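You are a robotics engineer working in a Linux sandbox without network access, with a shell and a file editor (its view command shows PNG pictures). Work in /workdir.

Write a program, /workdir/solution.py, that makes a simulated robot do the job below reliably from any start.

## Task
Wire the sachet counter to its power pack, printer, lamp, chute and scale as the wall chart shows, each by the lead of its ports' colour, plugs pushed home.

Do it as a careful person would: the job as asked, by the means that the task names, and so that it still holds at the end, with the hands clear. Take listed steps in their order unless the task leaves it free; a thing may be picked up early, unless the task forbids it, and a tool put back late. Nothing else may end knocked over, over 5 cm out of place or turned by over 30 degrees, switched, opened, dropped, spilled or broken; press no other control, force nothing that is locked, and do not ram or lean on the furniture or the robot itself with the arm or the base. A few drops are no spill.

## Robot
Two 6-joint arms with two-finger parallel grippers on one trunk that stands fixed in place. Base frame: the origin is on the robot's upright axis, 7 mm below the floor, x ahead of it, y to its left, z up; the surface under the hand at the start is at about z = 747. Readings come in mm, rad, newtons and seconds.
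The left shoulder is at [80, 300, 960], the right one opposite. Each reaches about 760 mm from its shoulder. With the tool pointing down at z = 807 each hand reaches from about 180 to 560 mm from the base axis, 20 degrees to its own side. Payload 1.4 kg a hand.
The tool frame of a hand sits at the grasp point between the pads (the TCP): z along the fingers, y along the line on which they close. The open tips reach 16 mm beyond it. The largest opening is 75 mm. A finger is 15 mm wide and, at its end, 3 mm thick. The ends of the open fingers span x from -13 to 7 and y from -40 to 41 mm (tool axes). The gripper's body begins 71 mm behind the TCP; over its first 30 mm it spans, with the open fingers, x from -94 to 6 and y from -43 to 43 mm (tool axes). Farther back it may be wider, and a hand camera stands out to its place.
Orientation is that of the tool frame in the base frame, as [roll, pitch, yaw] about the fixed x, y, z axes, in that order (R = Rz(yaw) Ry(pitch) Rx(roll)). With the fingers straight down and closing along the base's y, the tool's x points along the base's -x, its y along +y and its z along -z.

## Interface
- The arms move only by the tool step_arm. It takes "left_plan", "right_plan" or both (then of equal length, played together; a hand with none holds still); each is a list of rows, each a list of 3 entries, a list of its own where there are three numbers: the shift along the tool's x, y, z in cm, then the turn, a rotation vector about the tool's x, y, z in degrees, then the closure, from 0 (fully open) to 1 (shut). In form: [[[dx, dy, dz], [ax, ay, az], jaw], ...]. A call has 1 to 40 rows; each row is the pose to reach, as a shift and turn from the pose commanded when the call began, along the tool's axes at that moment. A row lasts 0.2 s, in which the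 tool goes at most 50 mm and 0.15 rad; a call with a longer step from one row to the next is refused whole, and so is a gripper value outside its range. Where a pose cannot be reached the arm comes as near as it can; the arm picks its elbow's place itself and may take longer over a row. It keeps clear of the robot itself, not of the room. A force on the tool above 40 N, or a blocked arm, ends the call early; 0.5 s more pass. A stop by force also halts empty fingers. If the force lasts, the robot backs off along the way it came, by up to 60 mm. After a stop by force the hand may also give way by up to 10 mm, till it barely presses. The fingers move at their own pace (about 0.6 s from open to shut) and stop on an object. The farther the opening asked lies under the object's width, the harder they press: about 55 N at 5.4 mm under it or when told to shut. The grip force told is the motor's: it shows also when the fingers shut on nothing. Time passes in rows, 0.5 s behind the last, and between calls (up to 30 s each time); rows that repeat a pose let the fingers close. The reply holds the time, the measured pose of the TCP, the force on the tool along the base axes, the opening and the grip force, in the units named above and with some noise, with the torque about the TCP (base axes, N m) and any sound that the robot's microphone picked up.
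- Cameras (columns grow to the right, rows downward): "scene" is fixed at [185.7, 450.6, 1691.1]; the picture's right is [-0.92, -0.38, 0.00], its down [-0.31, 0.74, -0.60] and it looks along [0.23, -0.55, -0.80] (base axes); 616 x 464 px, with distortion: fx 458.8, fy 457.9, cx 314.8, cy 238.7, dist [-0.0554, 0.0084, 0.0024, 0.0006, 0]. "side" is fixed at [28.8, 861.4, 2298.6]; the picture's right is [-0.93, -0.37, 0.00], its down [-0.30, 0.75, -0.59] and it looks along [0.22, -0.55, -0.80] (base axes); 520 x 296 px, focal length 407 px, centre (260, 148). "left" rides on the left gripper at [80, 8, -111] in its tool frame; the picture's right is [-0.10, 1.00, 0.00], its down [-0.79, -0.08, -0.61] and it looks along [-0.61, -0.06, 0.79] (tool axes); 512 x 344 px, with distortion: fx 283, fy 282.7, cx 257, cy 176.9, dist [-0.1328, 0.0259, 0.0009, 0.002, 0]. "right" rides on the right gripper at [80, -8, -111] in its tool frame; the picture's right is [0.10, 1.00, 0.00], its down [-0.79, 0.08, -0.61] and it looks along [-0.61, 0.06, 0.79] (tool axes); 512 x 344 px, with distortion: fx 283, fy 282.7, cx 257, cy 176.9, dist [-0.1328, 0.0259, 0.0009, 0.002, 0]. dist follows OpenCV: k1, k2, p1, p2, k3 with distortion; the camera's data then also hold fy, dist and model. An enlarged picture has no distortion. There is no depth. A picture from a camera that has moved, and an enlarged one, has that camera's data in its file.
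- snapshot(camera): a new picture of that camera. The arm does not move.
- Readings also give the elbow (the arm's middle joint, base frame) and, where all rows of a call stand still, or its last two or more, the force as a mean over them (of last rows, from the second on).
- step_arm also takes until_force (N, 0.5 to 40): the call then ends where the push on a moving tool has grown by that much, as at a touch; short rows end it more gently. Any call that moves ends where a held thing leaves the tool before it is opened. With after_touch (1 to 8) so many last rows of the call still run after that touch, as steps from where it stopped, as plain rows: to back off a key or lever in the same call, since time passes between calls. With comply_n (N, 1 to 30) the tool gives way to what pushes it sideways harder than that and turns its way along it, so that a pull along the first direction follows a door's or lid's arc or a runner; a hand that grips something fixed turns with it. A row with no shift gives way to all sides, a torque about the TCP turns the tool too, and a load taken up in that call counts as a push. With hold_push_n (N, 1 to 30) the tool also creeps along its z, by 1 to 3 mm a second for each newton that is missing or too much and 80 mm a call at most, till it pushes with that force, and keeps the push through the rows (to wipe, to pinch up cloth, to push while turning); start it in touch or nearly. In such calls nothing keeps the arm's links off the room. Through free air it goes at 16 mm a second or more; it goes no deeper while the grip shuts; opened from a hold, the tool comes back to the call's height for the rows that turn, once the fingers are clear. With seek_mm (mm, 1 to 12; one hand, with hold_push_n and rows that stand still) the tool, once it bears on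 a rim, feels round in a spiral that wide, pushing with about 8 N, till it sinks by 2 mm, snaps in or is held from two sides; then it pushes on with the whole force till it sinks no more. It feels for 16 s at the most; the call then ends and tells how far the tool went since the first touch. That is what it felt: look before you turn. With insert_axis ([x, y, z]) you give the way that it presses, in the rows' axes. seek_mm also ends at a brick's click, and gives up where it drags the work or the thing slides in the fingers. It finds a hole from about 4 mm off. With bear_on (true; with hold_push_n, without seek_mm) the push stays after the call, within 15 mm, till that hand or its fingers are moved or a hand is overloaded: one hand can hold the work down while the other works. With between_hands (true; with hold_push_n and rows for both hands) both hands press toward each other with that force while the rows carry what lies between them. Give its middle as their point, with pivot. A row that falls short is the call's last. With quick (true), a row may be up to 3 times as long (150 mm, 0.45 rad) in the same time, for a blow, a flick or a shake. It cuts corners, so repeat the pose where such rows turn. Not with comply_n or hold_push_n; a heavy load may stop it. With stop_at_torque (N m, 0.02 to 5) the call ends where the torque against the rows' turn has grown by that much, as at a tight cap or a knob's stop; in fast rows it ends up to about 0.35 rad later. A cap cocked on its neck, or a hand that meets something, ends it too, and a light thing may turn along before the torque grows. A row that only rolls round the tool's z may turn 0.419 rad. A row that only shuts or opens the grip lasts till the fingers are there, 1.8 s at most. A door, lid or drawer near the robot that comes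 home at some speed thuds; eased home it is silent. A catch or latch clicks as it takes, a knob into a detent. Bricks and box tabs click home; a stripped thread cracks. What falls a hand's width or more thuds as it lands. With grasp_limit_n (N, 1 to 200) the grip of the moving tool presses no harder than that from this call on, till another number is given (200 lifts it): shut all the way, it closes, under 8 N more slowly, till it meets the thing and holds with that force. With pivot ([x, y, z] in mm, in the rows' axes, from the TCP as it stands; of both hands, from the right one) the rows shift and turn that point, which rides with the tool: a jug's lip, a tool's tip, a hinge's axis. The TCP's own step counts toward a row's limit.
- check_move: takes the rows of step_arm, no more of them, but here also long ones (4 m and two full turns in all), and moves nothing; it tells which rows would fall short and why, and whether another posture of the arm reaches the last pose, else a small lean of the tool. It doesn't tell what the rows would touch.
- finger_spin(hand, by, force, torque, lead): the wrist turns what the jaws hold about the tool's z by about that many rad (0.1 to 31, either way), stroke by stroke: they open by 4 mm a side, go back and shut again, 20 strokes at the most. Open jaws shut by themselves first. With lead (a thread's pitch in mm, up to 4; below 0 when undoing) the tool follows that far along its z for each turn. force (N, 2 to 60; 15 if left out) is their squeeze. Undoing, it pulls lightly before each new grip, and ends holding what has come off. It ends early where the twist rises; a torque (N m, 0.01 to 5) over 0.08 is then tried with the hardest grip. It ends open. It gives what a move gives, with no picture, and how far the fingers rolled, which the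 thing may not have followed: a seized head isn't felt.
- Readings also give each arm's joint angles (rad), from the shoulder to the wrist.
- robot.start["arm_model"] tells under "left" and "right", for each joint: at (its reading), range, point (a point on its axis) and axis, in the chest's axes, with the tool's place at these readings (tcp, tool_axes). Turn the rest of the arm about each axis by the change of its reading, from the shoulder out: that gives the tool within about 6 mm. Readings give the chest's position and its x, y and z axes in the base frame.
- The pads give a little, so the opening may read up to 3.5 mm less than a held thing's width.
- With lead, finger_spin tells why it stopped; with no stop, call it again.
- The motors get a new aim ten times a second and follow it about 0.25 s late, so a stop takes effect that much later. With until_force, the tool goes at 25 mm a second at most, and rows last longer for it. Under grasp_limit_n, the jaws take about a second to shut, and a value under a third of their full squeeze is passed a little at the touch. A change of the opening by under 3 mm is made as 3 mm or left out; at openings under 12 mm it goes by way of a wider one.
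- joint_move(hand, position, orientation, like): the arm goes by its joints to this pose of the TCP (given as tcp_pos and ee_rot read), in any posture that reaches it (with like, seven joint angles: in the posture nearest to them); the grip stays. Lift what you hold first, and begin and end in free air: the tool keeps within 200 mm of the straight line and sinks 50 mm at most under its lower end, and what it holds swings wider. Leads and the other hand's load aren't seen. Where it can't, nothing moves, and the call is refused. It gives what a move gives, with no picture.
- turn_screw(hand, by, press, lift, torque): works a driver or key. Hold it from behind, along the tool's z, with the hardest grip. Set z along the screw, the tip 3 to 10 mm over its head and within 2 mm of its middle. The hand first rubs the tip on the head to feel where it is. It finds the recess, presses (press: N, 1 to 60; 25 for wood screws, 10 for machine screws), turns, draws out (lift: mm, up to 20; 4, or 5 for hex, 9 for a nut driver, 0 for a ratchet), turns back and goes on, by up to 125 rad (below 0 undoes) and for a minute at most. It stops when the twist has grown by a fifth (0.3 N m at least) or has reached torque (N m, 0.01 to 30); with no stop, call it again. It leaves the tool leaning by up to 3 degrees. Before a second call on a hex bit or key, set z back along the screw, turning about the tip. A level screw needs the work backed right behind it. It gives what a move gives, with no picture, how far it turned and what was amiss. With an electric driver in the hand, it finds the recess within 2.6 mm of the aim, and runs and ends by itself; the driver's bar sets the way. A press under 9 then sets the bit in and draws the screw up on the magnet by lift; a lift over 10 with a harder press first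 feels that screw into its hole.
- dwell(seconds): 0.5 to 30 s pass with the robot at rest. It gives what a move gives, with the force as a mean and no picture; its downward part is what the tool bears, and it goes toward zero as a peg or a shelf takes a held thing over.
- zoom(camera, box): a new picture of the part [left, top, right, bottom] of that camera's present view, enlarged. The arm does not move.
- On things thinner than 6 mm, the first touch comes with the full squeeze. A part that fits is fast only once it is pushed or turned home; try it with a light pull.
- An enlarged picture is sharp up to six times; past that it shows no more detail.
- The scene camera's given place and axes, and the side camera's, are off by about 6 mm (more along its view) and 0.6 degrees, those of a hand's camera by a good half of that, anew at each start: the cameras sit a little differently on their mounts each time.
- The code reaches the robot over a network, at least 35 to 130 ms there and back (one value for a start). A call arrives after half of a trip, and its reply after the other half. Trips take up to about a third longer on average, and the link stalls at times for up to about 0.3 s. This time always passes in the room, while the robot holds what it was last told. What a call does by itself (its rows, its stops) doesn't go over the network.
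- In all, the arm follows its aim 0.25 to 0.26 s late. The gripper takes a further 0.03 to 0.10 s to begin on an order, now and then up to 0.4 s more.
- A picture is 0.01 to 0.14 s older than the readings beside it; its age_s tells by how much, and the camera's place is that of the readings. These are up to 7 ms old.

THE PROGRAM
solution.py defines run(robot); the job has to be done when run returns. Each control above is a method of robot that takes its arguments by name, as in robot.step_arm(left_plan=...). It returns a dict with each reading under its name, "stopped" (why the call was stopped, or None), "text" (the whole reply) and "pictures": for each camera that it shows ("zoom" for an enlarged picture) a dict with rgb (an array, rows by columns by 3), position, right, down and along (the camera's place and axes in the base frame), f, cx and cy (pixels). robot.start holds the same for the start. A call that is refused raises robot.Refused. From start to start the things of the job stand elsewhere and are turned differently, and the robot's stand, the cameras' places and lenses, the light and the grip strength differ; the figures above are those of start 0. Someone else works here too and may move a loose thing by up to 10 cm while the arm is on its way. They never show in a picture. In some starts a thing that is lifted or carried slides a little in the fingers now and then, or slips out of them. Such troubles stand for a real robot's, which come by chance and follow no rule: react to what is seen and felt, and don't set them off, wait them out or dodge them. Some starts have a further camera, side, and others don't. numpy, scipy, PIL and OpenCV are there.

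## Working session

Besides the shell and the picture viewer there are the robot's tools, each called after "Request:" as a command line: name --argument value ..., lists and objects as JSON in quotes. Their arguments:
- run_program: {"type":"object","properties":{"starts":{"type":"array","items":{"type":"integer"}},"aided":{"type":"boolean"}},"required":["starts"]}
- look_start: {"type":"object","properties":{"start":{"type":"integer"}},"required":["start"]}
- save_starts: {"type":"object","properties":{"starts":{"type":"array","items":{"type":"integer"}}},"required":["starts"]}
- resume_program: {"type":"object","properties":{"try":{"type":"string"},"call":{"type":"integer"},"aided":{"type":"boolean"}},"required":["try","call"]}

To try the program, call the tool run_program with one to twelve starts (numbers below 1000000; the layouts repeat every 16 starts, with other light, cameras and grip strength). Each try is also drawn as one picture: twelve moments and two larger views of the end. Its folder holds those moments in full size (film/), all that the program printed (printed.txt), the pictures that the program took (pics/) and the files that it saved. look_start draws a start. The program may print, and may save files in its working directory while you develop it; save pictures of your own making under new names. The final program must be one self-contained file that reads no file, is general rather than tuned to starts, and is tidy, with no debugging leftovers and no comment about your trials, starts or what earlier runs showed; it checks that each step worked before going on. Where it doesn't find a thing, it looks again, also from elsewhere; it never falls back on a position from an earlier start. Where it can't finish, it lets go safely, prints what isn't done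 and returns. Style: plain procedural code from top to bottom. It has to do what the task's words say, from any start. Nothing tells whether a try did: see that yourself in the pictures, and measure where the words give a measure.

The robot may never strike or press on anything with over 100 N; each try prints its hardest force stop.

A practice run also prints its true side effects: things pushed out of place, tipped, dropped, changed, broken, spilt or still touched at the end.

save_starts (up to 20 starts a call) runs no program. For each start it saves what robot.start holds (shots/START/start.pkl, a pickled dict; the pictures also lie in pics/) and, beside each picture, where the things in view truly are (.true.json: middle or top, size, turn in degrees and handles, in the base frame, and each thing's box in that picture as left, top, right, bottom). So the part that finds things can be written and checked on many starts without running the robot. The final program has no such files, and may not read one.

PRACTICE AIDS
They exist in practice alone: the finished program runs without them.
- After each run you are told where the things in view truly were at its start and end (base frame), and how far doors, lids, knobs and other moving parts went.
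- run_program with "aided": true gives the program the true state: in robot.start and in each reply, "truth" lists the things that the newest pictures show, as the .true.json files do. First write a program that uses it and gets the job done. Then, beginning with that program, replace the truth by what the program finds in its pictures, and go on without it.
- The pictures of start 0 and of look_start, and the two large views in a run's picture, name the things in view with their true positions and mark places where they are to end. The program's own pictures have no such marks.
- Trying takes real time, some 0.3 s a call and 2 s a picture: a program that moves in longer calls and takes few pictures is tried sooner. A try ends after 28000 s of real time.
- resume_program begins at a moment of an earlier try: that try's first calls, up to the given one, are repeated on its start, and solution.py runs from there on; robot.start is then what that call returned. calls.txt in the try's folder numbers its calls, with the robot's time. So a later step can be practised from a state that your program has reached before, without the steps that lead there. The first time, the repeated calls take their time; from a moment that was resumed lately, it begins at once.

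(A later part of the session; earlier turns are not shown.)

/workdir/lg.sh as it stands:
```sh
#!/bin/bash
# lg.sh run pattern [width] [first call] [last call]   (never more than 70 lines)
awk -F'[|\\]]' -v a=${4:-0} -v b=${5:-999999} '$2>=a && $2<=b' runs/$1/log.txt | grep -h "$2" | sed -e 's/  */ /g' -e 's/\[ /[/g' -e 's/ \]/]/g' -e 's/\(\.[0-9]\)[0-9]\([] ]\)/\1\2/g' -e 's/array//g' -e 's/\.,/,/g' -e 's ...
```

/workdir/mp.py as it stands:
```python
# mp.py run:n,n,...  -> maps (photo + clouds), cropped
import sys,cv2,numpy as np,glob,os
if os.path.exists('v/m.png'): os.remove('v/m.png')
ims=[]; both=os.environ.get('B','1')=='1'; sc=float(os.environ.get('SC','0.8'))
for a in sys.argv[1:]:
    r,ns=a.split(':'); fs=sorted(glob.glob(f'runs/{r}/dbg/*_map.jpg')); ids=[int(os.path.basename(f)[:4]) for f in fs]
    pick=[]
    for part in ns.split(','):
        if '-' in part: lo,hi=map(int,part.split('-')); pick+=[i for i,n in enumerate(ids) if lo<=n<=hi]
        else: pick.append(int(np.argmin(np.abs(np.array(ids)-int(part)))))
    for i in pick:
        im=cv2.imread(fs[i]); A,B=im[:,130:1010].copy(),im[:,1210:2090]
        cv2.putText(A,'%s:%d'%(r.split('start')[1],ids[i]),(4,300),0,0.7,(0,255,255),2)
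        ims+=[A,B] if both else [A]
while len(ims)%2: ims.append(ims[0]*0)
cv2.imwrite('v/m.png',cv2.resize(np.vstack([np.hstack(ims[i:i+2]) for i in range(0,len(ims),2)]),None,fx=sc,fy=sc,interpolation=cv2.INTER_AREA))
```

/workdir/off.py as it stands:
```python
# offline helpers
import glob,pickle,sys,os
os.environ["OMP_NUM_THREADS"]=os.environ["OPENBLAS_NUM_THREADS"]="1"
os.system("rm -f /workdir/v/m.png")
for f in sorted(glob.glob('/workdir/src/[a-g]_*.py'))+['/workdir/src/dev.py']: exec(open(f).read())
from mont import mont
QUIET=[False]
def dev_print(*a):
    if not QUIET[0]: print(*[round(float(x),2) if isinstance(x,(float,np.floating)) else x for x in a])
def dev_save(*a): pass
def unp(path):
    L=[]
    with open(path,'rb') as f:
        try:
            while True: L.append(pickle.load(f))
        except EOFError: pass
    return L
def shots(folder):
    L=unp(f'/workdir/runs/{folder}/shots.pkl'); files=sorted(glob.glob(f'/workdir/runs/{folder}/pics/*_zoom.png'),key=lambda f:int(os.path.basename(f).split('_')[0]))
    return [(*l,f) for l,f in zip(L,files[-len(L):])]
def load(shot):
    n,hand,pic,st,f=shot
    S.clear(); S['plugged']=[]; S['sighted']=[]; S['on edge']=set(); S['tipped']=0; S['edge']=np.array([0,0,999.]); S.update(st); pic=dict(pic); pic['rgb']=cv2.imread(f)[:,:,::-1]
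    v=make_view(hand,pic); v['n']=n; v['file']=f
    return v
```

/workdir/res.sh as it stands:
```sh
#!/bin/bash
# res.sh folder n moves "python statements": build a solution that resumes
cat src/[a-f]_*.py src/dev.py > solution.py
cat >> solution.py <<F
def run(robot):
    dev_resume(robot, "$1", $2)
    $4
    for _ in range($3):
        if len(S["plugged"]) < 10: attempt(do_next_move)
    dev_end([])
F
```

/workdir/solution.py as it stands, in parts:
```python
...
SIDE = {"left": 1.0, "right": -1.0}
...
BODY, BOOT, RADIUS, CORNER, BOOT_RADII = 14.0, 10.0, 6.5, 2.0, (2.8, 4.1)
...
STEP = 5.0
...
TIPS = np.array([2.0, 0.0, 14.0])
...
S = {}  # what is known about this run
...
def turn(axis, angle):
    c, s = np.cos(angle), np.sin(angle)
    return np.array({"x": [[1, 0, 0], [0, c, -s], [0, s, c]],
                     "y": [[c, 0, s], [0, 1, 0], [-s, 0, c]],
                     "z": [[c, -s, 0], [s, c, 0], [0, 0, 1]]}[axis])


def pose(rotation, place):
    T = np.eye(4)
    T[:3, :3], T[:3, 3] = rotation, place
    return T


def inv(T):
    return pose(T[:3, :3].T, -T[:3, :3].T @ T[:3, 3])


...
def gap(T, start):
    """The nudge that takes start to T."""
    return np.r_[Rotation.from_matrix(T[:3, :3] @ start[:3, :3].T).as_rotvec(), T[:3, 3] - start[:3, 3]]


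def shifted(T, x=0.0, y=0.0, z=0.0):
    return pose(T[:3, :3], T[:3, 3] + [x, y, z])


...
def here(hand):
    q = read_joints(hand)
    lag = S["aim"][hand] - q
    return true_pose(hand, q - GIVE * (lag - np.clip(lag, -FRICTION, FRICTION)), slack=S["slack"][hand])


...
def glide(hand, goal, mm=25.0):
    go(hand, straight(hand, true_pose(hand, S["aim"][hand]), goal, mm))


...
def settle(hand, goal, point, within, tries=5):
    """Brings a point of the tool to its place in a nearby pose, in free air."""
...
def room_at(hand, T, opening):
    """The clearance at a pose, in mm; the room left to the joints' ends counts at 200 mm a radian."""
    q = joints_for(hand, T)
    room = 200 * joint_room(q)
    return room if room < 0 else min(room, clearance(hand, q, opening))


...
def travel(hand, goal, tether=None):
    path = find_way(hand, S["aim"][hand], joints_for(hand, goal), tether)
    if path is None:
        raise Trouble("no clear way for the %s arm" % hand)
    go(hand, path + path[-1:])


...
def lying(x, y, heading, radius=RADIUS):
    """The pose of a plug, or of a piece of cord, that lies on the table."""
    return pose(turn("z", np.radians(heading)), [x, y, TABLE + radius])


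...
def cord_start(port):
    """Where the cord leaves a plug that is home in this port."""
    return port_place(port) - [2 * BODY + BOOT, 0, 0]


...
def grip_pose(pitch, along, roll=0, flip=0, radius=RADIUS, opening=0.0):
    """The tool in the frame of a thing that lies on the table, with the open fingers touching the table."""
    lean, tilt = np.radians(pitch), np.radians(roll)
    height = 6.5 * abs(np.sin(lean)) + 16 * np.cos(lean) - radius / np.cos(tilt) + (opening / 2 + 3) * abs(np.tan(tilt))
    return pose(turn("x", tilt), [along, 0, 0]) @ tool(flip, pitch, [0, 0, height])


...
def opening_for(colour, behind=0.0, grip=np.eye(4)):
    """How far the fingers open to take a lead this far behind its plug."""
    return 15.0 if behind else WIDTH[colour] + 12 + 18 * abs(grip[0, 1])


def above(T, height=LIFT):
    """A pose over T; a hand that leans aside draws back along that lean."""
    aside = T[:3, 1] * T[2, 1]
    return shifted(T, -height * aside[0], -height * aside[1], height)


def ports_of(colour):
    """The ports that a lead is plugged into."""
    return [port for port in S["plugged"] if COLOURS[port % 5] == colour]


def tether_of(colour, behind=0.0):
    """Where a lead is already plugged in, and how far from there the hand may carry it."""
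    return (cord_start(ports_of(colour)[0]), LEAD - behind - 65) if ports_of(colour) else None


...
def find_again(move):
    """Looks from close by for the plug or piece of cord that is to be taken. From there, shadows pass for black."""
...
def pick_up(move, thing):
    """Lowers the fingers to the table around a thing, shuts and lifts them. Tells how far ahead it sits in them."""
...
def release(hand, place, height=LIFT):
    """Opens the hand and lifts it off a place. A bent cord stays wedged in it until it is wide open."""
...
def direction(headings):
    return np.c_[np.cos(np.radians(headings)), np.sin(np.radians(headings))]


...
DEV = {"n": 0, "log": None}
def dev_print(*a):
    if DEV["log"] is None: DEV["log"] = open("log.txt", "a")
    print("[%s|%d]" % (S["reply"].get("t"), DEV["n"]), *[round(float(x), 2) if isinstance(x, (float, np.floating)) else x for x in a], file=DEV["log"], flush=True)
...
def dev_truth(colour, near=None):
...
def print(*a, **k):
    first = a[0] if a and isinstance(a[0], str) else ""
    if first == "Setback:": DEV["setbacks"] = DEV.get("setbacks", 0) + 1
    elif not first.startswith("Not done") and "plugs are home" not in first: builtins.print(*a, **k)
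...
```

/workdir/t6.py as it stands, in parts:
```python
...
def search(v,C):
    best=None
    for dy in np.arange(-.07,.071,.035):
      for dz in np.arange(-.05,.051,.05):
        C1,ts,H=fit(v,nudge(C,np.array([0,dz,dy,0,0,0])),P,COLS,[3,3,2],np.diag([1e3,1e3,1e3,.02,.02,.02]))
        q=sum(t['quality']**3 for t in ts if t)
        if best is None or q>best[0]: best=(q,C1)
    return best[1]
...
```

View /workdir/v/m.png

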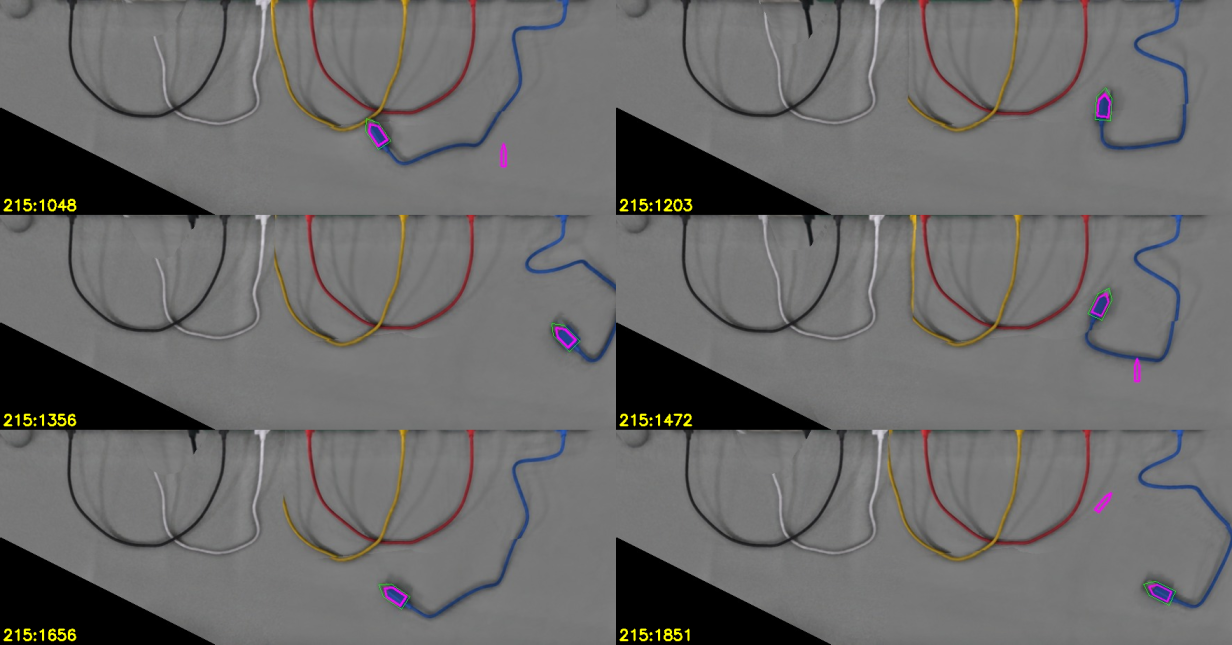

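```bash
cd /workdir; cat > x33.py <<'F'

def stretch(move):
    hand, start = move["hand"], cord_start(ports_of(move["colour"])[0])
    def at(b, length, turn_by=0):
        return above(lying(*(start[:2] + length * direction([b])[0]), b + turn_by) @ move["grip"], 50)
    opts = [(b, t) for t in (0, 20, -20, 40, -40) for b in range(110, 251, 5)]
    b, t = max(opts, key=lambda o: min(14, *[room_at(hand, at(o[0], L, o[1]), 17.0) for L in (340, 440)]))
    dev_print("STRETCH", b, t, [room_at(hand, at(b, L, t), 17.0) for L in (340, 440)], STEP * len(move["line"]))
    travel(hand, at(b, 340, t), tether_of(move["colour"]))
    for L in (360, 380, 395, 405, 415, 425, 435):
        glide(hand, at(b, L, t), 7)
        p = (here(hand) @ inv(move["grip"]))[:3, 3]
        dev_print("STRETCH", L, np.linalg.norm(p - start), p, turn("z", -S["cal"][0]) @ S["reply"][hand + "_wrist_force"], S["reply"][hand + "_width"], dev_truth(move["colour"]))
        if L - np.linalg.norm(p - start) > 18: break
    S["robot"].snapshot(camera="scene"); DEV["n"] += 1
    glide(hand, at(b, 340, t), 14)

def shift_lead(move):
    hand, colour, grip = move["hand"], move["colour"], move["grip"]
    S["opening"][hand] = opening_for(colour, move["behind"])
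    travel(hand, above(move["thing"] @ grip))
    pick_up(move, find_again(move))
    if move["tipping"]: stretch(move)
    goal = shifted(move["target"] @ grip, z=2 + 6 * abs(grip[2, 1]) + 10 * (hand in S["stopped"]))
    travel(hand, above(goal), tether_of(colour, move["behind"]))
    glide(hand, above(goal, 10), 14)
    settle(hand, goal, TIPS, [8, 8, 3], 2)
    dev_print("  laid", gap(here(hand), goal) * [57, 57, 57, 1, 1, 1], S["reply"][hand + "_width"])  # DEV
    release(hand, goal)
TIP = 0.0
F
./res.sh 032_start215 930 3 "pass"; cat x33.py >> solution.py; python3 -c "import ast;ast.parse(open('solution.py').read())"
```

```text
(no output)
```

Request:
resume_program --try "032_start215" --call 930 --aided true

```text
start 215: the program ran to its end; ended at 1241 s after 132 calls; force stops 0; side effects: none; picture: runs/033_start215/film.png
truly, at the start (base frame, mm): black lead middle [423.0, 242.0, 753.0]; black plug middle [415.0, 429.0, 755.0], turned 53.0 degrees; black plug middle [317.0, 62.0, 755.0], turned 142.0 degrees; white lead middle [394.0, 228.0, 752.0]; white plug middle [376.0, 422.0, 755.0], turned -21.0 degrees; white plug middle [450.0, 38.0, 755.0], turned -174.0 degrees; yellow lead middle [246.0, 99.0, 751.0]; yellow plug middle [291.0, 270.0, 755.0], turned -64.0 degrees; yellow plug middle [350.0, -77.0, 755.0], turned -126.0 degrees; red lead middle [493.0, 92.0, 751.0]; red plug middle [494.0, 308.0, 755.0], turned -4.0 degrees; red plug middle [548.0, -115.0, 755.0], turned -153.0 degrees; blue lead middle [375.0, 150.0, 751.0]; blue plug middle [289.0, 341.0, 755.0], turned 43.0 degrees; blue plug middle [433.0, -53.0, 755.0], turned -142.0 degrees; large check weight middle [457.0, 573.0, 780.0], turned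 9.0 degrees
truly, at the end (base frame, mm): black lead middle [373.0, 375.0, 769.0]; black plug middle [461.0, 485.0, 788.0], turned -80.0 degrees; black plug middle [490.0, 289.0, 788.0], turned -82.0 degrees; white lead middle [384.0, 284.0, 763.0]; white plug middle [476.0, 383.0, 788.0], turned -80.0 degrees; white plug middle [498.0, 239.0, 788.0], turned -80.0 degrees; yellow lead middle [411.0, 93.0, 768.0]; yellow plug middle [508.0, 191.0, 788.0], turned -82.0 degrees; yellow plug middle [534.0, 23.0, 788.0], turned -81.0 degrees; red lead middle [429.0, 22.0, 767.0]; red plug middle [516.0, 141.0, 788.0], turned -81.0 degrees; red plug middle [547.0, -63.0, 788.0], turned -82.0 degrees; blue lead middle [406.0, -207.0, 769.0]; blue plug middle [336.0, -127.0, 757.0], turned 141.0 degrees; blue plug middle [564.0, -179.0, 788.0], turned -83.0 degrees; large check weight middle [457.0, 573.0, 780.0], turned 9.0 degrees
home 0 plugged 9 setbacks 1
```

```bash
cd /workdir; ./lg.sh 033_start215 "STRETCH\|MOVE\|shut\|TROUBLE\|>>" 220; B=0 SC=0.7 python3 mp.py 033_start215:900-1100; ls runs/033_start215/pics | grep -v zoom | grep png | tail -5
```

```text
[949] MOVE right blue 4 behind 0 [([-190, -300, 75.]), ([-210, -235, -40.])] grip [0. 0. -1.] 20 
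[958] shut 12.1 -0.04
[959] STRETCH 125 -40 [82.11037402495771, 17.15849166768902] 390.0
[962] STRETCH 360 359.0 [-242.1 -80.8 19.9] [-1.6 -2.5 0.6] 12.1 [([-231.83, -97.26, 19.31, -22.33, 93.]), ([-15.14, -395.15, 1.31, -2.33, 90.])]
[963] STRETCH 380 379.8 [-253.4 -63.2 18.4] [-1.9 -3.2 -0.2] 12.1 [([-242.41, -78.82, 17.31, -22.33, 93.]), ([-15.14, -395.15, 1.31, -2.33, 90.])]
[964] STRETCH 395 392.8 [-260.5 -52.3 19.6] [-1.5 -3.5 -0.1] 12.1 [([-249.29, -67.29, 18.31, -20.33, 93.]), ([-16.12, -394.96, 1.31, -2.33, 90.])]
[965] STRETCH 405 400.8 [-265.5 -46.0 20.6] [-1.3 -3.3 0.7] 12.1 [([-253.2 , -61.38, 19.31, -21.33, 93.]), ([-16.12, -394.96, 1.31, -2.33, 90.])]
[966] STRETCH 415 406.6 [-269.2 -41.6 19.9] [-1.5 -4.0 -0.4] 12.1 [([-256.29, -57.25, 18.31, -39.33, 92.]), ([-16.12, -394.93, 1.31, -3.33, 90.])]
[967] STRETCH 425 409.4 [-271.3 -39.7 20.4] [-1.0 -4.7 0.1] 12.1 [([-258.36, -55.21, 19.31, -71.33, 91.]), ([-16.12, -394.93, 1.31, -3.33, 90.])]
[968] STRETCH 435 412.2 [-273.4 -37.7 21.4] [-0.4 -7.9 -0.1] 12.1 [([-259. , -52.85, 20.31, -107.33, 90.]), ([-16.12, -394.93, 2.31, -3.33, 90.])]
[997] MOVE left blue 4 behind 0 [([-209, -235, 15.])] grip [0.7 0. -0.7] 7 
[1010] shut 12.1 3.55
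[1010] TROUBLE the fingers do not hold the blue lead
[1034] MOVE right blue 4 behind 0 [([-207, -237, 20.]), ([-230, -285, 60.])] grip [0. 0. -1.] 30 
[1043] shut 12.1 -0.02
[1044] STRETCH 125 -40 [82.11037402495771, 17.15849166768902] 405.0
[1047] STRETCH 360 358.5 [-243.0 -81.9 19.2] [-2.6 -4.7 -0.6] 12.1 [([-230.6 , -94.23, 19.31, -106.33, 90.]), ([-16.12, -394.93, 1.31, -3.33, 90.])]
[1048] STRETCH 380 377.5 [-254.0 -66.4 18.8] [-1.9 -2.5 0.4] 12.1 [([-240.6 , -77.95, 18.31, -106.33, 90.]), ([-16.12, -394.93, 1.31, -3.33, 90.])]
[1049] STRETCH 395 394.2 [-263.5 -52.7 20.3] [-2.6 -4.0 0.] 12.1 [([-249.1 , -65.04, 19.31, -111.33, 90.]), ([-16.12, -394.93, 1.31, -3.33, 90.])]
[1050] STRETCH 405 401.6 [-267.3 -46.3 19.6] [-0.0 -2.4 0.8] 12.1 [([-252.2 , -58.64, 18.31, -141.33, 90.]), ([-16.12, -394.93, 1.31, -3.33, 90.])]
[1051] STRETCH 415 405.3 [-270.3 -43.8 18.6] [-0.8 -4.5 0.1] 12.1 [([-254.5 , -56.55, 18.31, -161.33, 89.]), ([-16.12, -394.93, 1.31, -3.33, 90.])]
[1052] STRETCH 425 408.0 [-271.3 -41.2 19.7] [-1.4 -5.6 -1.1] 12.1 [([-256.09, -54.12, 19.31, -158.33, 87.]), ([-16.12, -394.93, 1.31, -3.33, 90.])]
[1053] STRETCH 435 411.0 [-273.8 -39.4 19.8] [0.3 -6.3 0.4] 12.1 [([-257.83, -52.82, 19.31, -161.33, 86.]), ([-15.92, -393.9 , 2.31, -5.33, 90.])]
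1028_scene.png
1114_scene.png
```

View /workdir/v/m.png

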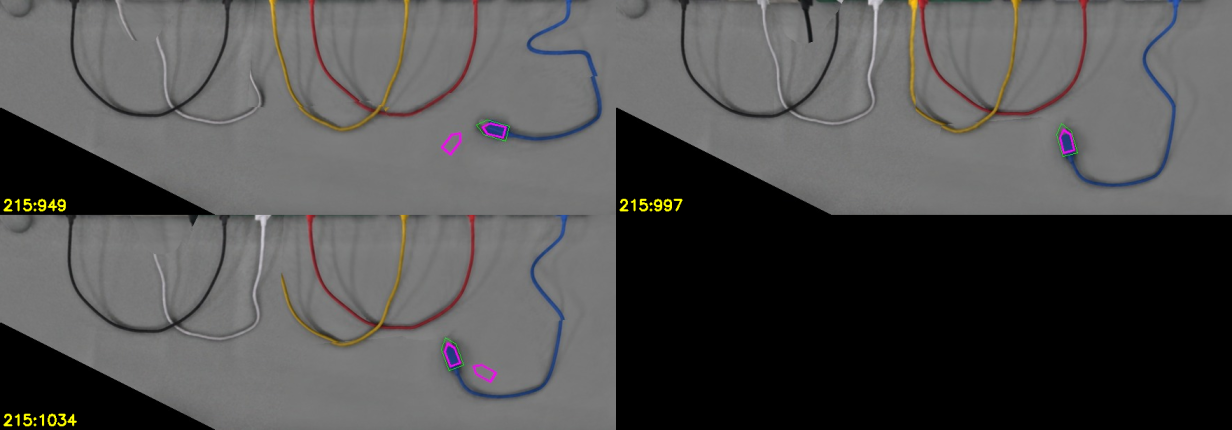

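```bash
cd /workdir; cat > x33.py <<'F'

def stretch(move):
    hand, start = move["hand"], cord_start(ports_of(move["colour"])[0])
    sign = np.sign(move["target"][2, 1])
    def at(b, length, turn_by=0, roll=0, z=50):
        return shifted(lying(*(start[:2] + length * direction([b])[0]), b + turn_by) @ pose(turn("x", sign * roll), [0, 0, 0]) @ move["grip"], z=z)
    opts = [(b, t) for t in (0, 20, -20, 40, -40) for b in range(110, 251, 5)]
    b, t = max(opts, key=lambda o: min(14, *[room_at(hand, at(o[0], L, o[1], r, 80), 17.0) for L in (340, 420) for r in (0, 1.15)]))
    rolls = [r for r in np.arange(0, 2.7, 0.1)]
    rooms = [round(room_at(hand, at(b, 415, t, r, 80), 17.0)) for r in rolls]
    dev_print("STRETCH", b, t, sign, rooms)
    travel(hand, at(b, 340, t, 0, 80), tether_of(move["colour"]))
    glide(hand, at(b, 415, t, 0, 80), 7)
    for r, room in zip(rolls, rooms):
        if room < 5 or r > 2.0: break
        glide(hand, at(b, 415, t, r, 80), 7)
    p = (here(hand) @ inv(move["grip"]))[:3, 3]
    dev_print("STRETCH", r, np.linalg.norm(p - start), p, turn("z", -S["cal"][0]) @ S["reply"][hand + "_wrist_force"], S["reply"][hand + "_width"], dev_truth(move["colour"]))
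    S["robot"].snapshot(camera="scene"); DEV["n"] += 1
    glide(hand, at(b, 415, t, 1.15, 80), 7)
    glide(hand, at(b, 340, t, 1.15, 80), 14)
    move["target"] = at(b, 360, t, 1.15, 9) @ inv(move["grip"])

def shift_lead(move):
    hand, colour, grip = move["hand"], move["colour"], move["grip"]
    S["opening"][hand] = opening_for(colour, move["behind"])
    travel(hand, above(move["thing"] @ grip))
    pick_up(move, find_again(move))
    if move["tipping"]: stretch(move)
    goal = shifted(move["target"] @ grip, z=2 + 6 * abs(grip[2, 1]) + 10 * (hand in S["stopped"]))
    travel(hand, above(goal), tether_of(colour, move["behind"]))
    glide(hand, above(goal, 10), 14)
    settle(hand, goal, TIPS, [8, 8, 3], 2)
    dev_print("  laid", gap(here(hand), goal) * [57, 57, 57, 1, 1, 1], S["reply"][hand + "_width"])  # DEV
    release(hand, goal)
    dev_print("STRETCH after", dev_truth(colour))
F
./res.sh 032_start215 930 2 "pass"; cat x33.py >> solution.py; python3 - <<'F'
exec(open('/workdir/off.py').read())
L={s[0]:s for s in shots('032_start215')}
v=load(L[931]); print(S['surveys'], S['cal'][:4])
start=cord_start(9)
for hand in SIDE:
  for flip in (0,180):
    grip=grip_pose(0,0,0,flip,RADIUS,29)
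    for b,t in ((115,0),(120,0),(125,0),(120,-20),(125,-40)):
        print(hand,flip,b,t,[round(room_at(hand, shifted(lying(*(start[:2] + 415 * direction([b])[0]), b + t) @ pose(turn("x", r), [0, 0, 0]) @ grip, z=80),17.)) for r in np.arange(-2.4,2.5,0.4)])
F
```

```text
19 [  0.2  500.73 210.19 786.69]
left 0 115 0 [-196, -125, -76, -86, -192, -173, -116, -63, -9, -4, -76, -143, -196]
left 0 120 0 [-175, -101, -80, -19, -120, -198, -168, -104, -38, 20, -45, -118, -177]
left 0 125 0 [-171, -105, -24, -55, -68, -141, -210, -154, -79, 8, -18, -102, -170]
left 0 120 -20 [-448, -127, -82, -126, -205, -139, -85, -36, 11, -13, -82, -144, -192]
left 0 125 -40 [-440, -148, -77, -189, -161, -105, -58, -15, 25, -23, -92, -152, -196]
left 180 115 0 [-266, -213, -52, -6, 39, 64, 77, 45, -3, -32, -130, -220, -278]
left 180 120 0 [-254, -189, -61, -22, 14, 48, 72, 76, 29, -18, -99, -194, -257]
left 180 125 0 [-252, -186, -80, -42, 8, 26, 50, 60, 62, 23, -75, -185, -251]
left 180 120 -20 [-385, -211, -39, -14, 14, 37, 66, 89, 36, -39, -130, -213, -267]
left 180 125 -40 [-386, -221, -49, -34, -6, 21, 44, 69, 36, -48, -137, -216, -266]
right 0 115 0 [-122, -109, -6, -15, 10, 35, -42, -67, -127, -187, -249, -309, -367]
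right 0 120 0 [-163, -138, -35, -30, -5, 19, 32, -71, -129, -188, -247, -305, -361]
right 0 125 0 [-196, -167, -66, -36, -14, 11, 21, -74, -132, -189, -245, -301, -355]
right 0 120 -20 [-122, -135, -82, -20, 7, 24, -42, -59, -114, -178, -247, -315, -375]
right 0 125 -40 [-144, -179, -24, -28, 3, 24, 43, -48, -96, -162, -245, -326, -387]
right 180 115 0 [-170, -143, -46, -3, 10, 1, 7, -73, -132, -190, -247, -303, -358]
right 180 120 0 [-197, -167, -74, -4, 21, 14, 19, -76, -134, -191, -245, -300, -353]
right 180 125 0 [-222, -193, -105, -4, 16, 28, 32, -80, -136, -191, -244, -296, -348]
right 180 120 -20 [-209, -183, -54, -18, -62, -67, -54, -68, -124, -183, -244, -304, -360]
right 180 125 -40 [-249, -254, -79, -142, -153, -139, -116, -82, -109, -170, -240, -309, -367]
```

```bash
cd /workdir; python3 - <<'F'
exec(open('/workdir/off.py').read())
L={s[0]:s for s in shots('032_start215')}
v=load(L[931])
R=np.arange(-3.0,3.05,0.2); k0=15
for port in (9,4,1,6):
 start=cord_start(port)
 for hand in SIDE:
  for flip in (0,180):
    grip=grip_pose(0,0,0,flip,RADIUS,29); res=[]
    for b in range(100,261,10):
      for e in (5,20,35,50):
        F=pose(turn("z",np.radians(b))@turn("y",-np.radians(e)),start)
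        if room_at(hand,F@pose(np.eye(3),[410,0,0])@grip,17.)<8: continue
        ok=[room_at(hand,F@pose(turn("x",r),[410,0,0])@grip,17.)>8 for r in R]
        lo=hi=k0
        while lo>0 and ok[lo-1]: lo-=1
        while hi<len(R)-1 and ok[hi+1]: hi+=1
        res.append((b,e,round(R[lo],1),round(R[hi],1)))
    if res: print(port,hand,flip,len(res),min(res,key=lambda r:r[2]),max(res,key=lambda r:r[3]))
F
```

```text
9 left 180 10 (100, 20, -1.4, 0.0) (130, 5, -0.4, 1.4)
9 right 0 7 (120, 20, -1.6, 0.0) (130, 5, 0.0, 0.2)
9 right 180 11 (130, 20, -1.2, 0.0) (190, 20, -0.2, 1.0)
4 left 0 11 (100, 20, -1.2, 0.2) (190, 20, -0.2, 1.4)
4 left 180 18 (140, 20, -1.2, 0.8) (200, 20, -0.2, 1.2)
4 right 0 3 (170, 20, -1.4, 0.0) (250, 20, 0.0, 1.4)
4 right 180 14 (160, 20, -1.4, 0.0) (230, 20, 0.0, 1.4)
1 left 0 22 (100, 35, -1.6, 0.0) (220, 35, 0.0, 1.6)
1 left 180 24 (120, 35, -1.0, 0.0) (200, 35, 0.0, 1.2)
1 right 0 1 (260, 5, 0.0, 1.2) (260, 5, 0.0, 1.2)
1 right 180 4 (220, 5, -1.2, 0.2) (250, 5, -0.2, 1.2)
6 left 0 29 (100, 50, -1.8, 0.0) (240, 35, 0.0, 1.6)
6 left 180 25 (140, 35, -1.0, 0.0) (220, 35, 0.0, 1.2)
6 right 180 4 (230, 5, -1.0, 0.6) (260, 5, 0.0, 1.4)
```

```bash
cd /workdir; cat > x33.py <<'F'

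def stretch(move):
    hand, start = move["hand"], cord_start(ports_of(move["colour"])[0])
    sign = np.sign(move["target"][2, 1])
    def at(b, e, length, roll):
        return pose(turn("z", np.radians(b)) @ turn("y", -np.radians(e)), start) @ pose(turn("x", sign * roll), [length, 0, 0]) @ move["grip"]
    def reach(o):
        return len(list(itertools.takewhile(lambda r: min(room_at(hand, at(*o, L, r), 17.0) for L in (380, 415)) > 6, np.arange(0, 2, 0.2))))
    o = max(itertools.product(range(100, 261, 5), (10, 15, 20, 25, 35)), key=reach)
    most = 0.2 * (reach(o) - 1)
    dev_print("STRETCH", o, sign, most)
    travel(hand, at(*o, 350, 0), tether_of(move["colour"]))
    glide(hand, at(*o, 415, 0), 7)
    glide(hand, at(*o, 415, most), 7)
    p = (here(hand) @ inv(move["grip"]))[:3, 3]
    dev_print("STRETCH", np.linalg.norm(p - start), p, turn("z", -S["cal"][0]) @ S["reply"][hand + "_wrist_force"], S["reply"][hand + "_width"], dev_truth(move["colour"]))
    S["robot"].snapshot(camera="scene"); DEV["n"] += 1
    for _ in range(DWELL): S["robot"].dwell(seconds=30); DEV["n"] += 1
    glide(hand, at(*o, 370, most), 7)
    glide(hand, at(*o, 350, 1.15), 7)

def shift_lead(move):
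    hand, colour, grip = move["hand"], move["colour"], move["grip"]
    S["opening"][hand] = opening_for(colour, move["behind"])
    travel(hand, above(move["thing"] @ grip))
    pick_up(move, find_again(move))
    if move["tipping"]: stretch(move)
    goal = shifted(move["target"] @ grip, z=2 + 6 * abs(grip[2, 1]) + 10 * (hand in S["stopped"]))
    travel(hand, above(goal), tether_of(colour, move["behind"]))
    glide(hand, above(goal, 10), 14)
    settle(hand, goal, TIPS, [8, 8, 3], 2)
    S["robot"].snapshot(camera="scene"); DEV["n"] += 1
    S["robot"].snapshot(camera=hand); DEV["n"] += 1
    dev_print("  laid", gap(here(hand), goal) * [57, 57, 57, 1, 1, 1], S["reply"][hand + "_width"])  # DEV
    release(hand, goal)
    S["robot"].snapshot(camera="scene"); DEV["n"] += 1
    S["robot"].snapshot(camera=hand); DEV["n"] += 1
    dev_print("STRETCH after", dev_truth(colour))
DWELL = 2
F
./res.sh 032_start215 930 2 "pass"; cat x33.py >> solution.py
```

```text
(no output)
```

Request:
resume_program --try "032_start215" --call 930 --aided true

```text
start 215: the program ran to its end; ended at 1252 s after 89 calls; force stops 0; side effects: scale lead is still touched; picture: runs/034_start215/film.png
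truly, at the start (base frame, mm): black lead middle [423.0, 242.0, 753.0]; black plug middle [415.0, 429.0, 755.0], turned 53.0 degrees; black plug middle [317.0, 62.0, 755.0], turned 142.0 degrees; white lead middle [394.0, 228.0, 752.0]; white plug middle [376.0, 422.0, 755.0], turned -21.0 degrees; white plug middle [450.0, 38.0, 755.0], turned -174.0 degrees; yellow lead middle [246.0, 99.0, 751.0]; yellow plug middle [291.0, 270.0, 755.0], turned -64.0 degrees; yellow plug middle [350.0, -77.0, 755.0], turned -126.0 degrees; red lead middle [493.0, 92.0, 751.0]; red plug middle [494.0, 308.0, 755.0], turned -4.0 degrees; red plug middle [548.0, -115.0, 755.0], turned -153.0 degrees; blue lead middle [375.0, 150.0, 751.0]; blue plug middle [289.0, 341.0, 755.0], turned 43.0 degrees; blue plug middle [433.0, -53.0, 755.0], turned -142.0 degrees; large check weight middle [457.0, 573.0, 780.0], turned 9.0 degrees
truly, at the end (base frame, mm): black lead middle [373.0, 375.0, 769.0]; black plug middle [461.0, 485.0, 788.0], turned -80.0 degrees; black plug middle [490.0, 289.0, 788.0], turned -82.0 degrees; white lead middle [384.0, 284.0, 763.0]; white plug middle [476.0, 383.0, 788.0], turned -80.0 degrees; white plug middle [498.0, 239.0, 788.0], turned -80.0 degrees; yellow lead middle [411.0, 93.0, 768.0]; yellow plug middle [508.0, 191.0, 788.0], turned -82.0 degrees; yellow plug middle [534.0, 23.0, 788.0], turned -81.0 degrees; red lead middle [429.0, 22.0, 767.0]; red plug middle [516.0, 141.0, 788.0], turned -81.0 degrees; red plug middle [547.0, -63.0, 788.0], turned -82.0 degrees; blue lead middle [400.0, -144.0, 794.0]; blue plug middle [248.0, -47.0, 762.0], turned 68.0 degrees; blue plug middle [564.0, -180.0, 788.0], turned -81.0 degrees; large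 check weight middle [457.0, 573.0, 780.0], turned 9.0 degrees
home 0 plugged 9 setbacks 1
```

```bash
cd /workdir; ./lg.sh 034_start215 "STRETCH\|MOVE\|shut\|TROUBLE\|>>" 220;  ls runs/034_start215/pics | grep -v zoom | grep png | tail -8
```

```text
[949] MOVE right blue 4 behind 0 [([-190, -300, 75.]), ([-210, -235, -40.])] grip [0. 0. -1.] 20 
[959] shut 12.1 0.13
[960] STRETCH (140, 10) 1.0 0.4
[964] STRETCH 410.1 [-346.6 -115.6 73.7] [-0.6 -3.9 -0.7] 12.1 [([-331.8 , -124.65, 71.31, 114.67, 99.]), ([-16.12, -394.93, 1.31, -3.33, 90.])]
[968] TROUBLE the right arm did not get through
[996] MOVE right blue 4 behind 151.0 [([-254, -274, 139.]), ([-204, -309, 100.])] grip [0. 0. -1.] 95 
[1007] shut 0.9 -1.28
[1019] STRETCH after [([-297.11, -203.4 , -24.69, 144.67, 72.]), ([-16.12, -394.96, 1.31, -2.33, 90.])]
1025_scene.png
1074_scene.png
1075_right.png
1079_scene.png
1080_right.png
```

```bash
cd /workdir; ./res.sh 032_start215 930 2 "S['surveys'] += 2"; cat x33.py >> solution.py
```

```text
(no output)
```

Request:
resume_program --try "032_start215" --call 930 --aided true

```text
start 215: the program ran to its end; ended at 1255 s after 93 calls; force stops 0; side effects: none; picture: runs/035_start215/film.png
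truly, at the start (base frame, mm): black lead middle [423.0, 242.0, 753.0]; black plug middle [415.0, 429.0, 755.0], turned 53.0 degrees; black plug middle [317.0, 62.0, 755.0], turned 142.0 degrees; white lead middle [394.0, 228.0, 752.0]; white plug middle [376.0, 422.0, 755.0], turned -21.0 degrees; white plug middle [450.0, 38.0, 755.0], turned -174.0 degrees; yellow lead middle [246.0, 99.0, 751.0]; yellow plug middle [291.0, 270.0, 755.0], turned -64.0 degrees; yellow plug middle [350.0, -77.0, 755.0], turned -126.0 degrees; red lead middle [493.0, 92.0, 751.0]; red plug middle [494.0, 308.0, 755.0], turned -4.0 degrees; red plug middle [548.0, -115.0, 755.0], turned -153.0 degrees; blue lead middle [375.0, 150.0, 751.0]; blue plug middle [289.0, 341.0, 755.0], turned 43.0 degrees; blue plug middle [433.0, -53.0, 755.0], turned -142.0 degrees; large check weight middle [457.0, 573.0, 780.0], turned 9.0 degrees
truly, at the end (base frame, mm): black lead middle [373.0, 375.0, 769.0]; black plug middle [461.0, 485.0, 788.0], turned -80.0 degrees; black plug middle [490.0, 289.0, 788.0], turned -82.0 degrees; white lead middle [384.0, 284.0, 763.0]; white plug middle [476.0, 383.0, 788.0], turned -80.0 degrees; white plug middle [498.0, 239.0, 788.0], turned -80.0 degrees; yellow lead middle [411.0, 93.0, 768.0]; yellow plug middle [508.0, 191.0, 788.0], turned -82.0 degrees; yellow plug middle [534.0, 23.0, 788.0], turned -81.0 degrees; red lead middle [429.0, 22.0, 767.0]; red plug middle [516.0, 141.0, 788.0], turned -81.0 degrees; red plug middle [547.0, -63.0, 788.0], turned -82.0 degrees; blue lead middle [404.0, -153.0, 767.0]; blue plug middle [330.0, -25.0, 757.0], turned -179.0 degrees; blue plug middle [565.0, -180.0, 788.0], turned -81.0 degrees; large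 check weight middle [457.0, 573.0, 780.0], turned 9.0 degrees
home 0 plugged 9 setbacks 0
```

```bash
cd /workdir; ./lg.sh 035_start215 "STRETCH\|MOVE\|shut\|TROUBLE\|>>" 220;  ls runs/035_start215/pics | grep -v zoom | grep png | tail -8
```

```text
[948] MOVE right blue 4 behind 0 [([-191, -299, 75.]), ([-210, -285, 40.])] grip [0. 0. -1.] 21 
[958] shut 12.1 0.14
[959] STRETCH (120, 15) -1.0 1.4
[963] STRETCH 410.1 [-234.8 -32.0 107.6] [1.0 -0.8 1.5] 12.1 [([-221.55, -48.48, 103.31, -60.33, 105.]), ([-16.12, -394.93, 1.31, -3.33, 90.])]
[980] STRETCH after [([-201.02, -302.09, -29.69, -100.33, 90.]), ([-15.14, -395.15, 1.31, -2.33, 90.])]
[999] MOVE right blue 4 behind 60.0 [([-228, -346, 76.]), ([-240, -244, 80.])] grip [0. 0. -1.] 27 
[1011] shut 2.0 0.23
[1023] STRETCH after [([-213.34, -195.59, -29.69, -100.33, 90.]), ([-15.14, -395.15, 1.31, -2.33, 90.])]
1035_scene.png
1036_right.png
1040_scene.png
1041_right.png
1078_scene.png
1079_right.png
1083_scene.png
1084_right.png
```

```bash
cd /workdir; python3 - <<'F'
import cv2,numpy as np,glob
d='runs/035_start215/pics/'
sc=sorted(glob.glob(d+'*_scene.png'))[-5:-2]; print(sc)
a=[cv2.resize(cv2.imread(f)[120:300,230:470],None,fx=2,fy=2,interpolation=cv2.INTER_CUBIC) for f in sc]
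b=[cv2.resize(cv2.imread(d+f),(720,484)) for f in ('1036_right.png','1041_right.png')]
cv2.imwrite('v/m.png',np.vstack([np.hstack(a),np.hstack(b)]))
F
```

```text
['runs/035_start215/pics/1024_scene.png', 'runs/035_start215/pics/1035_scene.png', 'runs/035_start215/pics/1040_scene.png']
```

View /workdir/v/m.png

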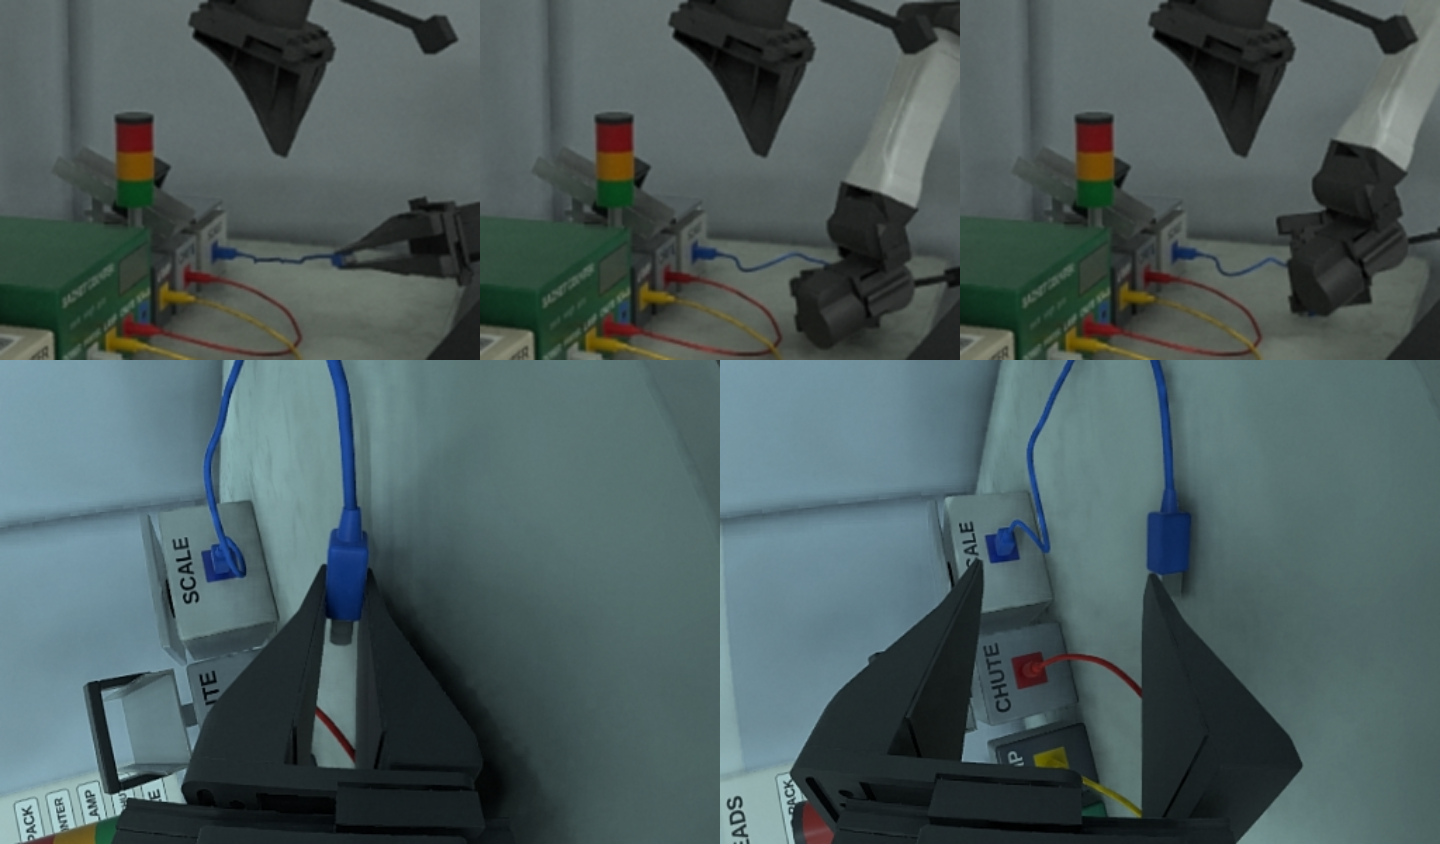

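```bash
cd /workdir; cat off.py | head -60; cat t54.py; cat t43.py; cat t46.py; ls cache | head; ls cache | wc -l
```

```text
# offline helpers
import glob,pickle,sys,os
os.environ["OMP_NUM_THREADS"]=os.environ["OPENBLAS_NUM_THREADS"]="1"
os.system("rm -f /workdir/v/m.png")
for f in sorted(glob.glob('/workdir/src/[a-g]_*.py'))+['/workdir/src/dev.py']: exec(open(f).read())
from mont import mont
QUIET=[False]
def dev_print(*a):
    if not QUIET[0]: print(*[round(float(x),2) if isinstance(x,(float,np.floating)) else x for x in a])
def dev_save(*a): pass
def unp(path):
    L=[]
    with open(path,'rb') as f:
        try:
            while True: L.append(pickle.load(f))
        except EOFError: pass
    return L
def shots(folder):
    L=unp(f'/workdir/runs/{folder}/shots.pkl'); files=sorted(glob.glob(f'/workdir/runs/{folder}/pics/*_zoom.png'),key=lambda f:int(os.path.basename(f).split('_')[0]))
    return [(*l,f) for l,f in zip(L,files[-len(L):])]
def load(shot):
    n,hand,pic,st,f=shot
    S.clear(); S['plugged']=[]; S['sighted']=[]; S['on edge']=set(); S['tipped']=0; S['edge']=np.array([0,0,999.]); S.update(st); pic=dict(pic); pic['rgb']=cv2.imread(f)[:,:,::-1]
    v=make_view(hand,pic); v['n']=n; v['file']=f
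    return v
from t20 import *
QUIET[0]=True
for a in sys.argv[1:]:
    folder,ns=a.split(':')
    for sv in surveys(folder):
        if sv[-1][0] in map(int,ns.split(',')):
            views=[load(s) for s in sv]
            if 'spots' not in S: find_edge(views); plan_spots()
            L,C=make_map(views); ends=[e for c in COLOURS for e in loose_ends(c,L,C)]; m=next_move(ends,L,C)
            print(sv[-1][0],[(e['colour'][:3],e['port'],*e['line'][0].round().astype(int),5*len(e['line'])) for e in ends if e['colour']=='white'],m['colour'],m['port'],m['behind'],m['target'] is None,round(m['cost']))
# cache ends and clouds of all surveys of the given runs
from t20 import *
import re
QUIET[0]=True
for folder in sys.argv[1:]:
    if os.path.exists(f'cache/{folder}.pkl'): continue
    moves={}; last=None
    for l in open(f'runs/{folder}/log.txt'):
        m=re.match(r'\[[\d.]+\|(\d+)\] MOVE (\w+) (\w+) (\d) behind ([\d.]+) (.*) grip',l)
        if m:
            v=np.array(re.findall(r'-?\d+\.',m[6]),float).reshape(-1,3); last=moves[int(m[1])]=dict(hand=m[2],colour=m[3],port=int(m[4]),behind=float(m[5]),thing=v[0],target=v[1] if len(v)>1 else None,ok=True)
        elif 'TROUBLE' in l and last and 'no lead' not in l: last['ok']=False
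    out=[]; keep=None
    for sv in surveys(folder):
        views=[load(s) for s in sv]
        if keep is None: find_edge(views); plan_spots(); keep={k:S[k] for k in ("edge","spots","handy")}
        S.update(keep); L,C=make_map(views); raw=dict(C); ends=[e for c in COLOURS for e in loose_ends(c,L,C)]
        for e in ends: e['over']=crossings(e,L,C)
        out.append(dict(n=sv[-1][0],S=dict(S),ends=ends,clouds=C,move=moves.get(sv[-1][0])))
    pickle.dump(out,open(f'cache/{folder}.pkl','wb'))
# planner on cached surveys: run:n,n or run:lo-hi
from off import *
import time
QUIET[0]=os.environ.get('V')!='1'; ims=[]
for a in sys.argv[1:]:
    folder,ns=a.split(':'); D=pickle.load(open(f'cache/{folder}.pkl','rb')); pick=[]
    for part in ns.split(','):
        lo,hi=(list(map(int,part.split('-')))*2)[:2]; pick+=[d for d in D if lo<=d['n']<=hi]
    S.clear(); S.update(D[0]['S']); plan_spots(); keep={k:S[k] for k in ('spots','handy')}
    for d in pick:
        S.clear(); S.update(d['S']); S.update(keep); S['on edge']={int(x) for x in os.environ.get('EDGE','')}; S['surveys']=2*int(os.environ.get('TIPPED',0)); t=time.time(); crossings=lambda e,L,C:e['over']
        import off; off.crossings=crossings
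        if os.environ.get('FRESH'): S['tried']=S['tried'][-1:]
        m=next_move(d['ends'],None,d['clouds']); t=time.time()-t
        im=np.full((320,900,3),150,np.uint8); px=lambda p:np.int32(np.c_[400-p[:,1],-p[:,0]])
        yy,xx=np.mgrid[:320,:900]; im[to_edge(np.dstack([-yy,400-xx]))<0]=60
        for c,rgb in zip(COLOURS,[(0,0,0),(255,255,255),(0,220,255),(0,0,255),(255,60,0)]):
            for p in px(d['clouds'][c]): cv2.circle(im,tuple(map(int,p)),1,rgb,-1)
        txt='%s:%d %.0fs '%(folder[2]+'/'+folder[9:],d['n'],t)
        if m:
            txt+='%s %s%d b%d c%d'%(m['hand'][0],m['colour'][:3],m['port'],m['behind'],m['cost']-m['turn'])
            T=m['target'] if m['target'] is not None else lying(*cord_start(m['port'])[:2],0)
            l=dragged(m['line'][::3],round((m['behind']-m['hidden'])/15),bool(ports_of(m['colour'])),(T-m['thing'])[None,:2,3],wrap(np.array([heading_of(T)-heading_of(m['thing'])])))[0]
            cv2.polylines(im,[px(l)],False,(0,255,0),3); cv2.circle(im,tuple(map(int,px(l)[0])),8,(0,255,0),-1)
            p,q=px(np.array([m['thing'][:2,3],T[:2,3]])); cv2.arrowedLine(im,tuple(map(int,p)),tuple(map(int,q)),(255,0,255),3)
        cv2.putText(im,txt,(4,310),0,1,(0,255,255),2); im[-2:]=0; im[:,-2:]=0; ims.append(im)
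while len(ims)%4: ims.append(ims[0]*0)
cv2.imwrite('v/m.png',cv2.resize(np.vstack([np.hstack(ims[i:i+4]) for i in range(0,len(ims),4)]),None,fx=0.42,fy=0.42,interpolation=cv2.INTER_AREA))
022_start0.pkl
022_start1.pkl
022_start2.pkl
022_start3.pkl
022_start4.pkl
022_start5.pkl
023_start0.pkl
023_start1.pkl
023_start10.pkl
023_start11.pkl
31
```

```bash
cd /workdir; python3 - <<'F'
import glob,re,numpy as np
PY=[100,50,0,-50,-100,298,195,-170,-257,-376]
rows=[]
for d in sorted(glob.glob('runs/02[48]_*')+glob.glob('runs/03[12]_*')):
    plugged={}
    cur=None
    for l in open(d+'/log.txt'):
        if 'MOVE' in l:
            m=re.search(r'\|(\d+)\] MOVE (\w+) (\w+) (\d) behind ([\d.]+) (.*) grip',l)
            nums=[float(x) for x in re.findall(r'-?\d+\.',m[6])]
            cur=(m[3],int(m[4]))
            if len(nums)==6 and m[3] in plugged:
                s=np.array([-38,PY[plugged[m[3]]]]); b=float(m[5]); L=425-24-b
                c0=np.linalg.norm(nums[:2]-s); v=nums[3:5]-s; c1=np.linalg.norm(v)
                br=np.degrees(np.arctan2(v[1],v[0]))
                rows.append((c1/L,d[5:],m[1],m[3],b,round(c0/L,2),round((nums[5]-br+180)%360-180),round((180-br+180)%360-180)))
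        elif 'snap' in l and cur: plugged[cur[0]]=cur[1]
rows.sort()
print(len(rows))
for r in rows[:45]: print('%.2f'%r[0],*r[1:])
F
```

```text
271
0.20 024_start29 146 red 0.0 0.87 -74 66
0.20 028_start24 271 red 0.0 0.77 -74 66
0.20 032_start1000 183 red 0.0 0.78 -74 66
0.23 024_start30 972 yellow 0.0 0.31 169 9
0.24 031_start200 185 red 0.0 0.79 -37 83
0.26 024_start43 324 white 150.0 0.95 71 -29
0.27 031_start206 1000 yellow 150.0 0.94 67 -33
0.28 024_start14 955 yellow 0.0 0.5 -132 8
0.29 032_start215 1851 blue 0.0 0.5 -168 52
0.29 032_start215 2090 blue 0.0 0.44 -157 -17
0.30 024_start43 1133 blue 0.0 0.64 -120 20
0.32 028_start24 1109 white 0.0 0.56 104 -56
0.32 024_start0 500 white 105.0 0.88 25 -55
0.32 032_start215 1393 blue 0.0 0.36 -155 45
0.33 032_start215 1317 blue 0.0 0.49 -144 -4
0.33 032_start215 1242 blue 0.0 0.36 127 7
0.33 024_start3 334 red 0.0 0.46 -27 33
0.33 031_start208 1023 yellow 195.0 0.91 85 -15
0.33 024_start19 478 white 135.0 0.94 68 -32
0.34 024_start15 386 white 150.0 0.95 78 -22
0.35 028_start24 888 white 0.0 0.5 92 -68
0.35 024_start3 510 white 165.0 0.94 87 -13
0.35 028_start31 366 white 165.0 0.95 87 -13
0.35 028_start75 835 blue 165.0 1.0 -39 41
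0.35 031_start207 400 white 165.0 0.94 87 -13
0.35 031_start211 361 white 165.0 0.93 87 -13
0.35 028_start22 150 black 165.0 0.93 85 -15
0.35 032_start214 148 black 165.0 0.93 85 -15
0.37 032_start1008 1011 yellow 105.0 0.91 -81 39
0.37 024_start29 464 blue 135.0 0.84 -105 -25
0.38 028_start24 813 white 180.0 0.91 98 -2
0.38 032_start213 513 blue 150.0 0.98 -34 46
0.38 032_start214 657 blue 150.0 0.99 -34 46
0.38 024_start43 1432 blue 75.0 0.64 28 8
0.38 032_start215 1123 blue 0.0 0.48 126 6
0.38 024_start30 760 white 195.0 1.04 89 9
0.38 028_start17 581 white 195.0 0.96 89 9
0.39 024_start25 423 blue 105.0 0.74 -119 -19
0.39 028_start75 1130 blue 0.0 0.51 -125 15
0.39 024_start14 322 black 165.0 0.94 70 -30
0.39 024_start30 403 black 165.0 0.95 70 -30
0.39 031_start206 393 black 165.0 0.95 70 -30
0.40 028_start59 849 blue 195.0 1.0 -63 17
0.40 031_start209 482 white 120.0 0.96 66 -34
0.40 032_start214 506 white 60.0 0.86 37 -63
```

```bash
cd /workdir; ls cache | tr '\n' ' '; (timeout 560 python3 t43.py 032_start215 032_start212 032_start213 032_start214 &) ; timeout 560 python3 t43.py 024_start43 031_start200 031_start201 031_start202 031_start203 031_start204; sleep 20; ls cache | wc -l
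```

```text
022_start0.pkl 022_start1.pkl 022_start2.pkl 022_start3.pkl 022_start4.pkl 022_start5.pkl 023_start0.pkl 023_start1.pkl 023_start10.pkl 023_start11.pkl 023_start12.pkl 023_start13.pkl 023_start4.pkl 023_start5.pkl 023_start6.pkl 023_start7.pkl 023_start8.pkl 023_start9.pkl 024_start43.pkl 028_start17.pkl 028_start20.pkl 028_start22.pkl 028_start23.pkl 028_start24.pkl 028_start26.pkl 028_start28.pkl 028_start31.pkl 028_start37.pkl 028_start41.pkl 028_start59.pkl 028_start75.pkl 39
```

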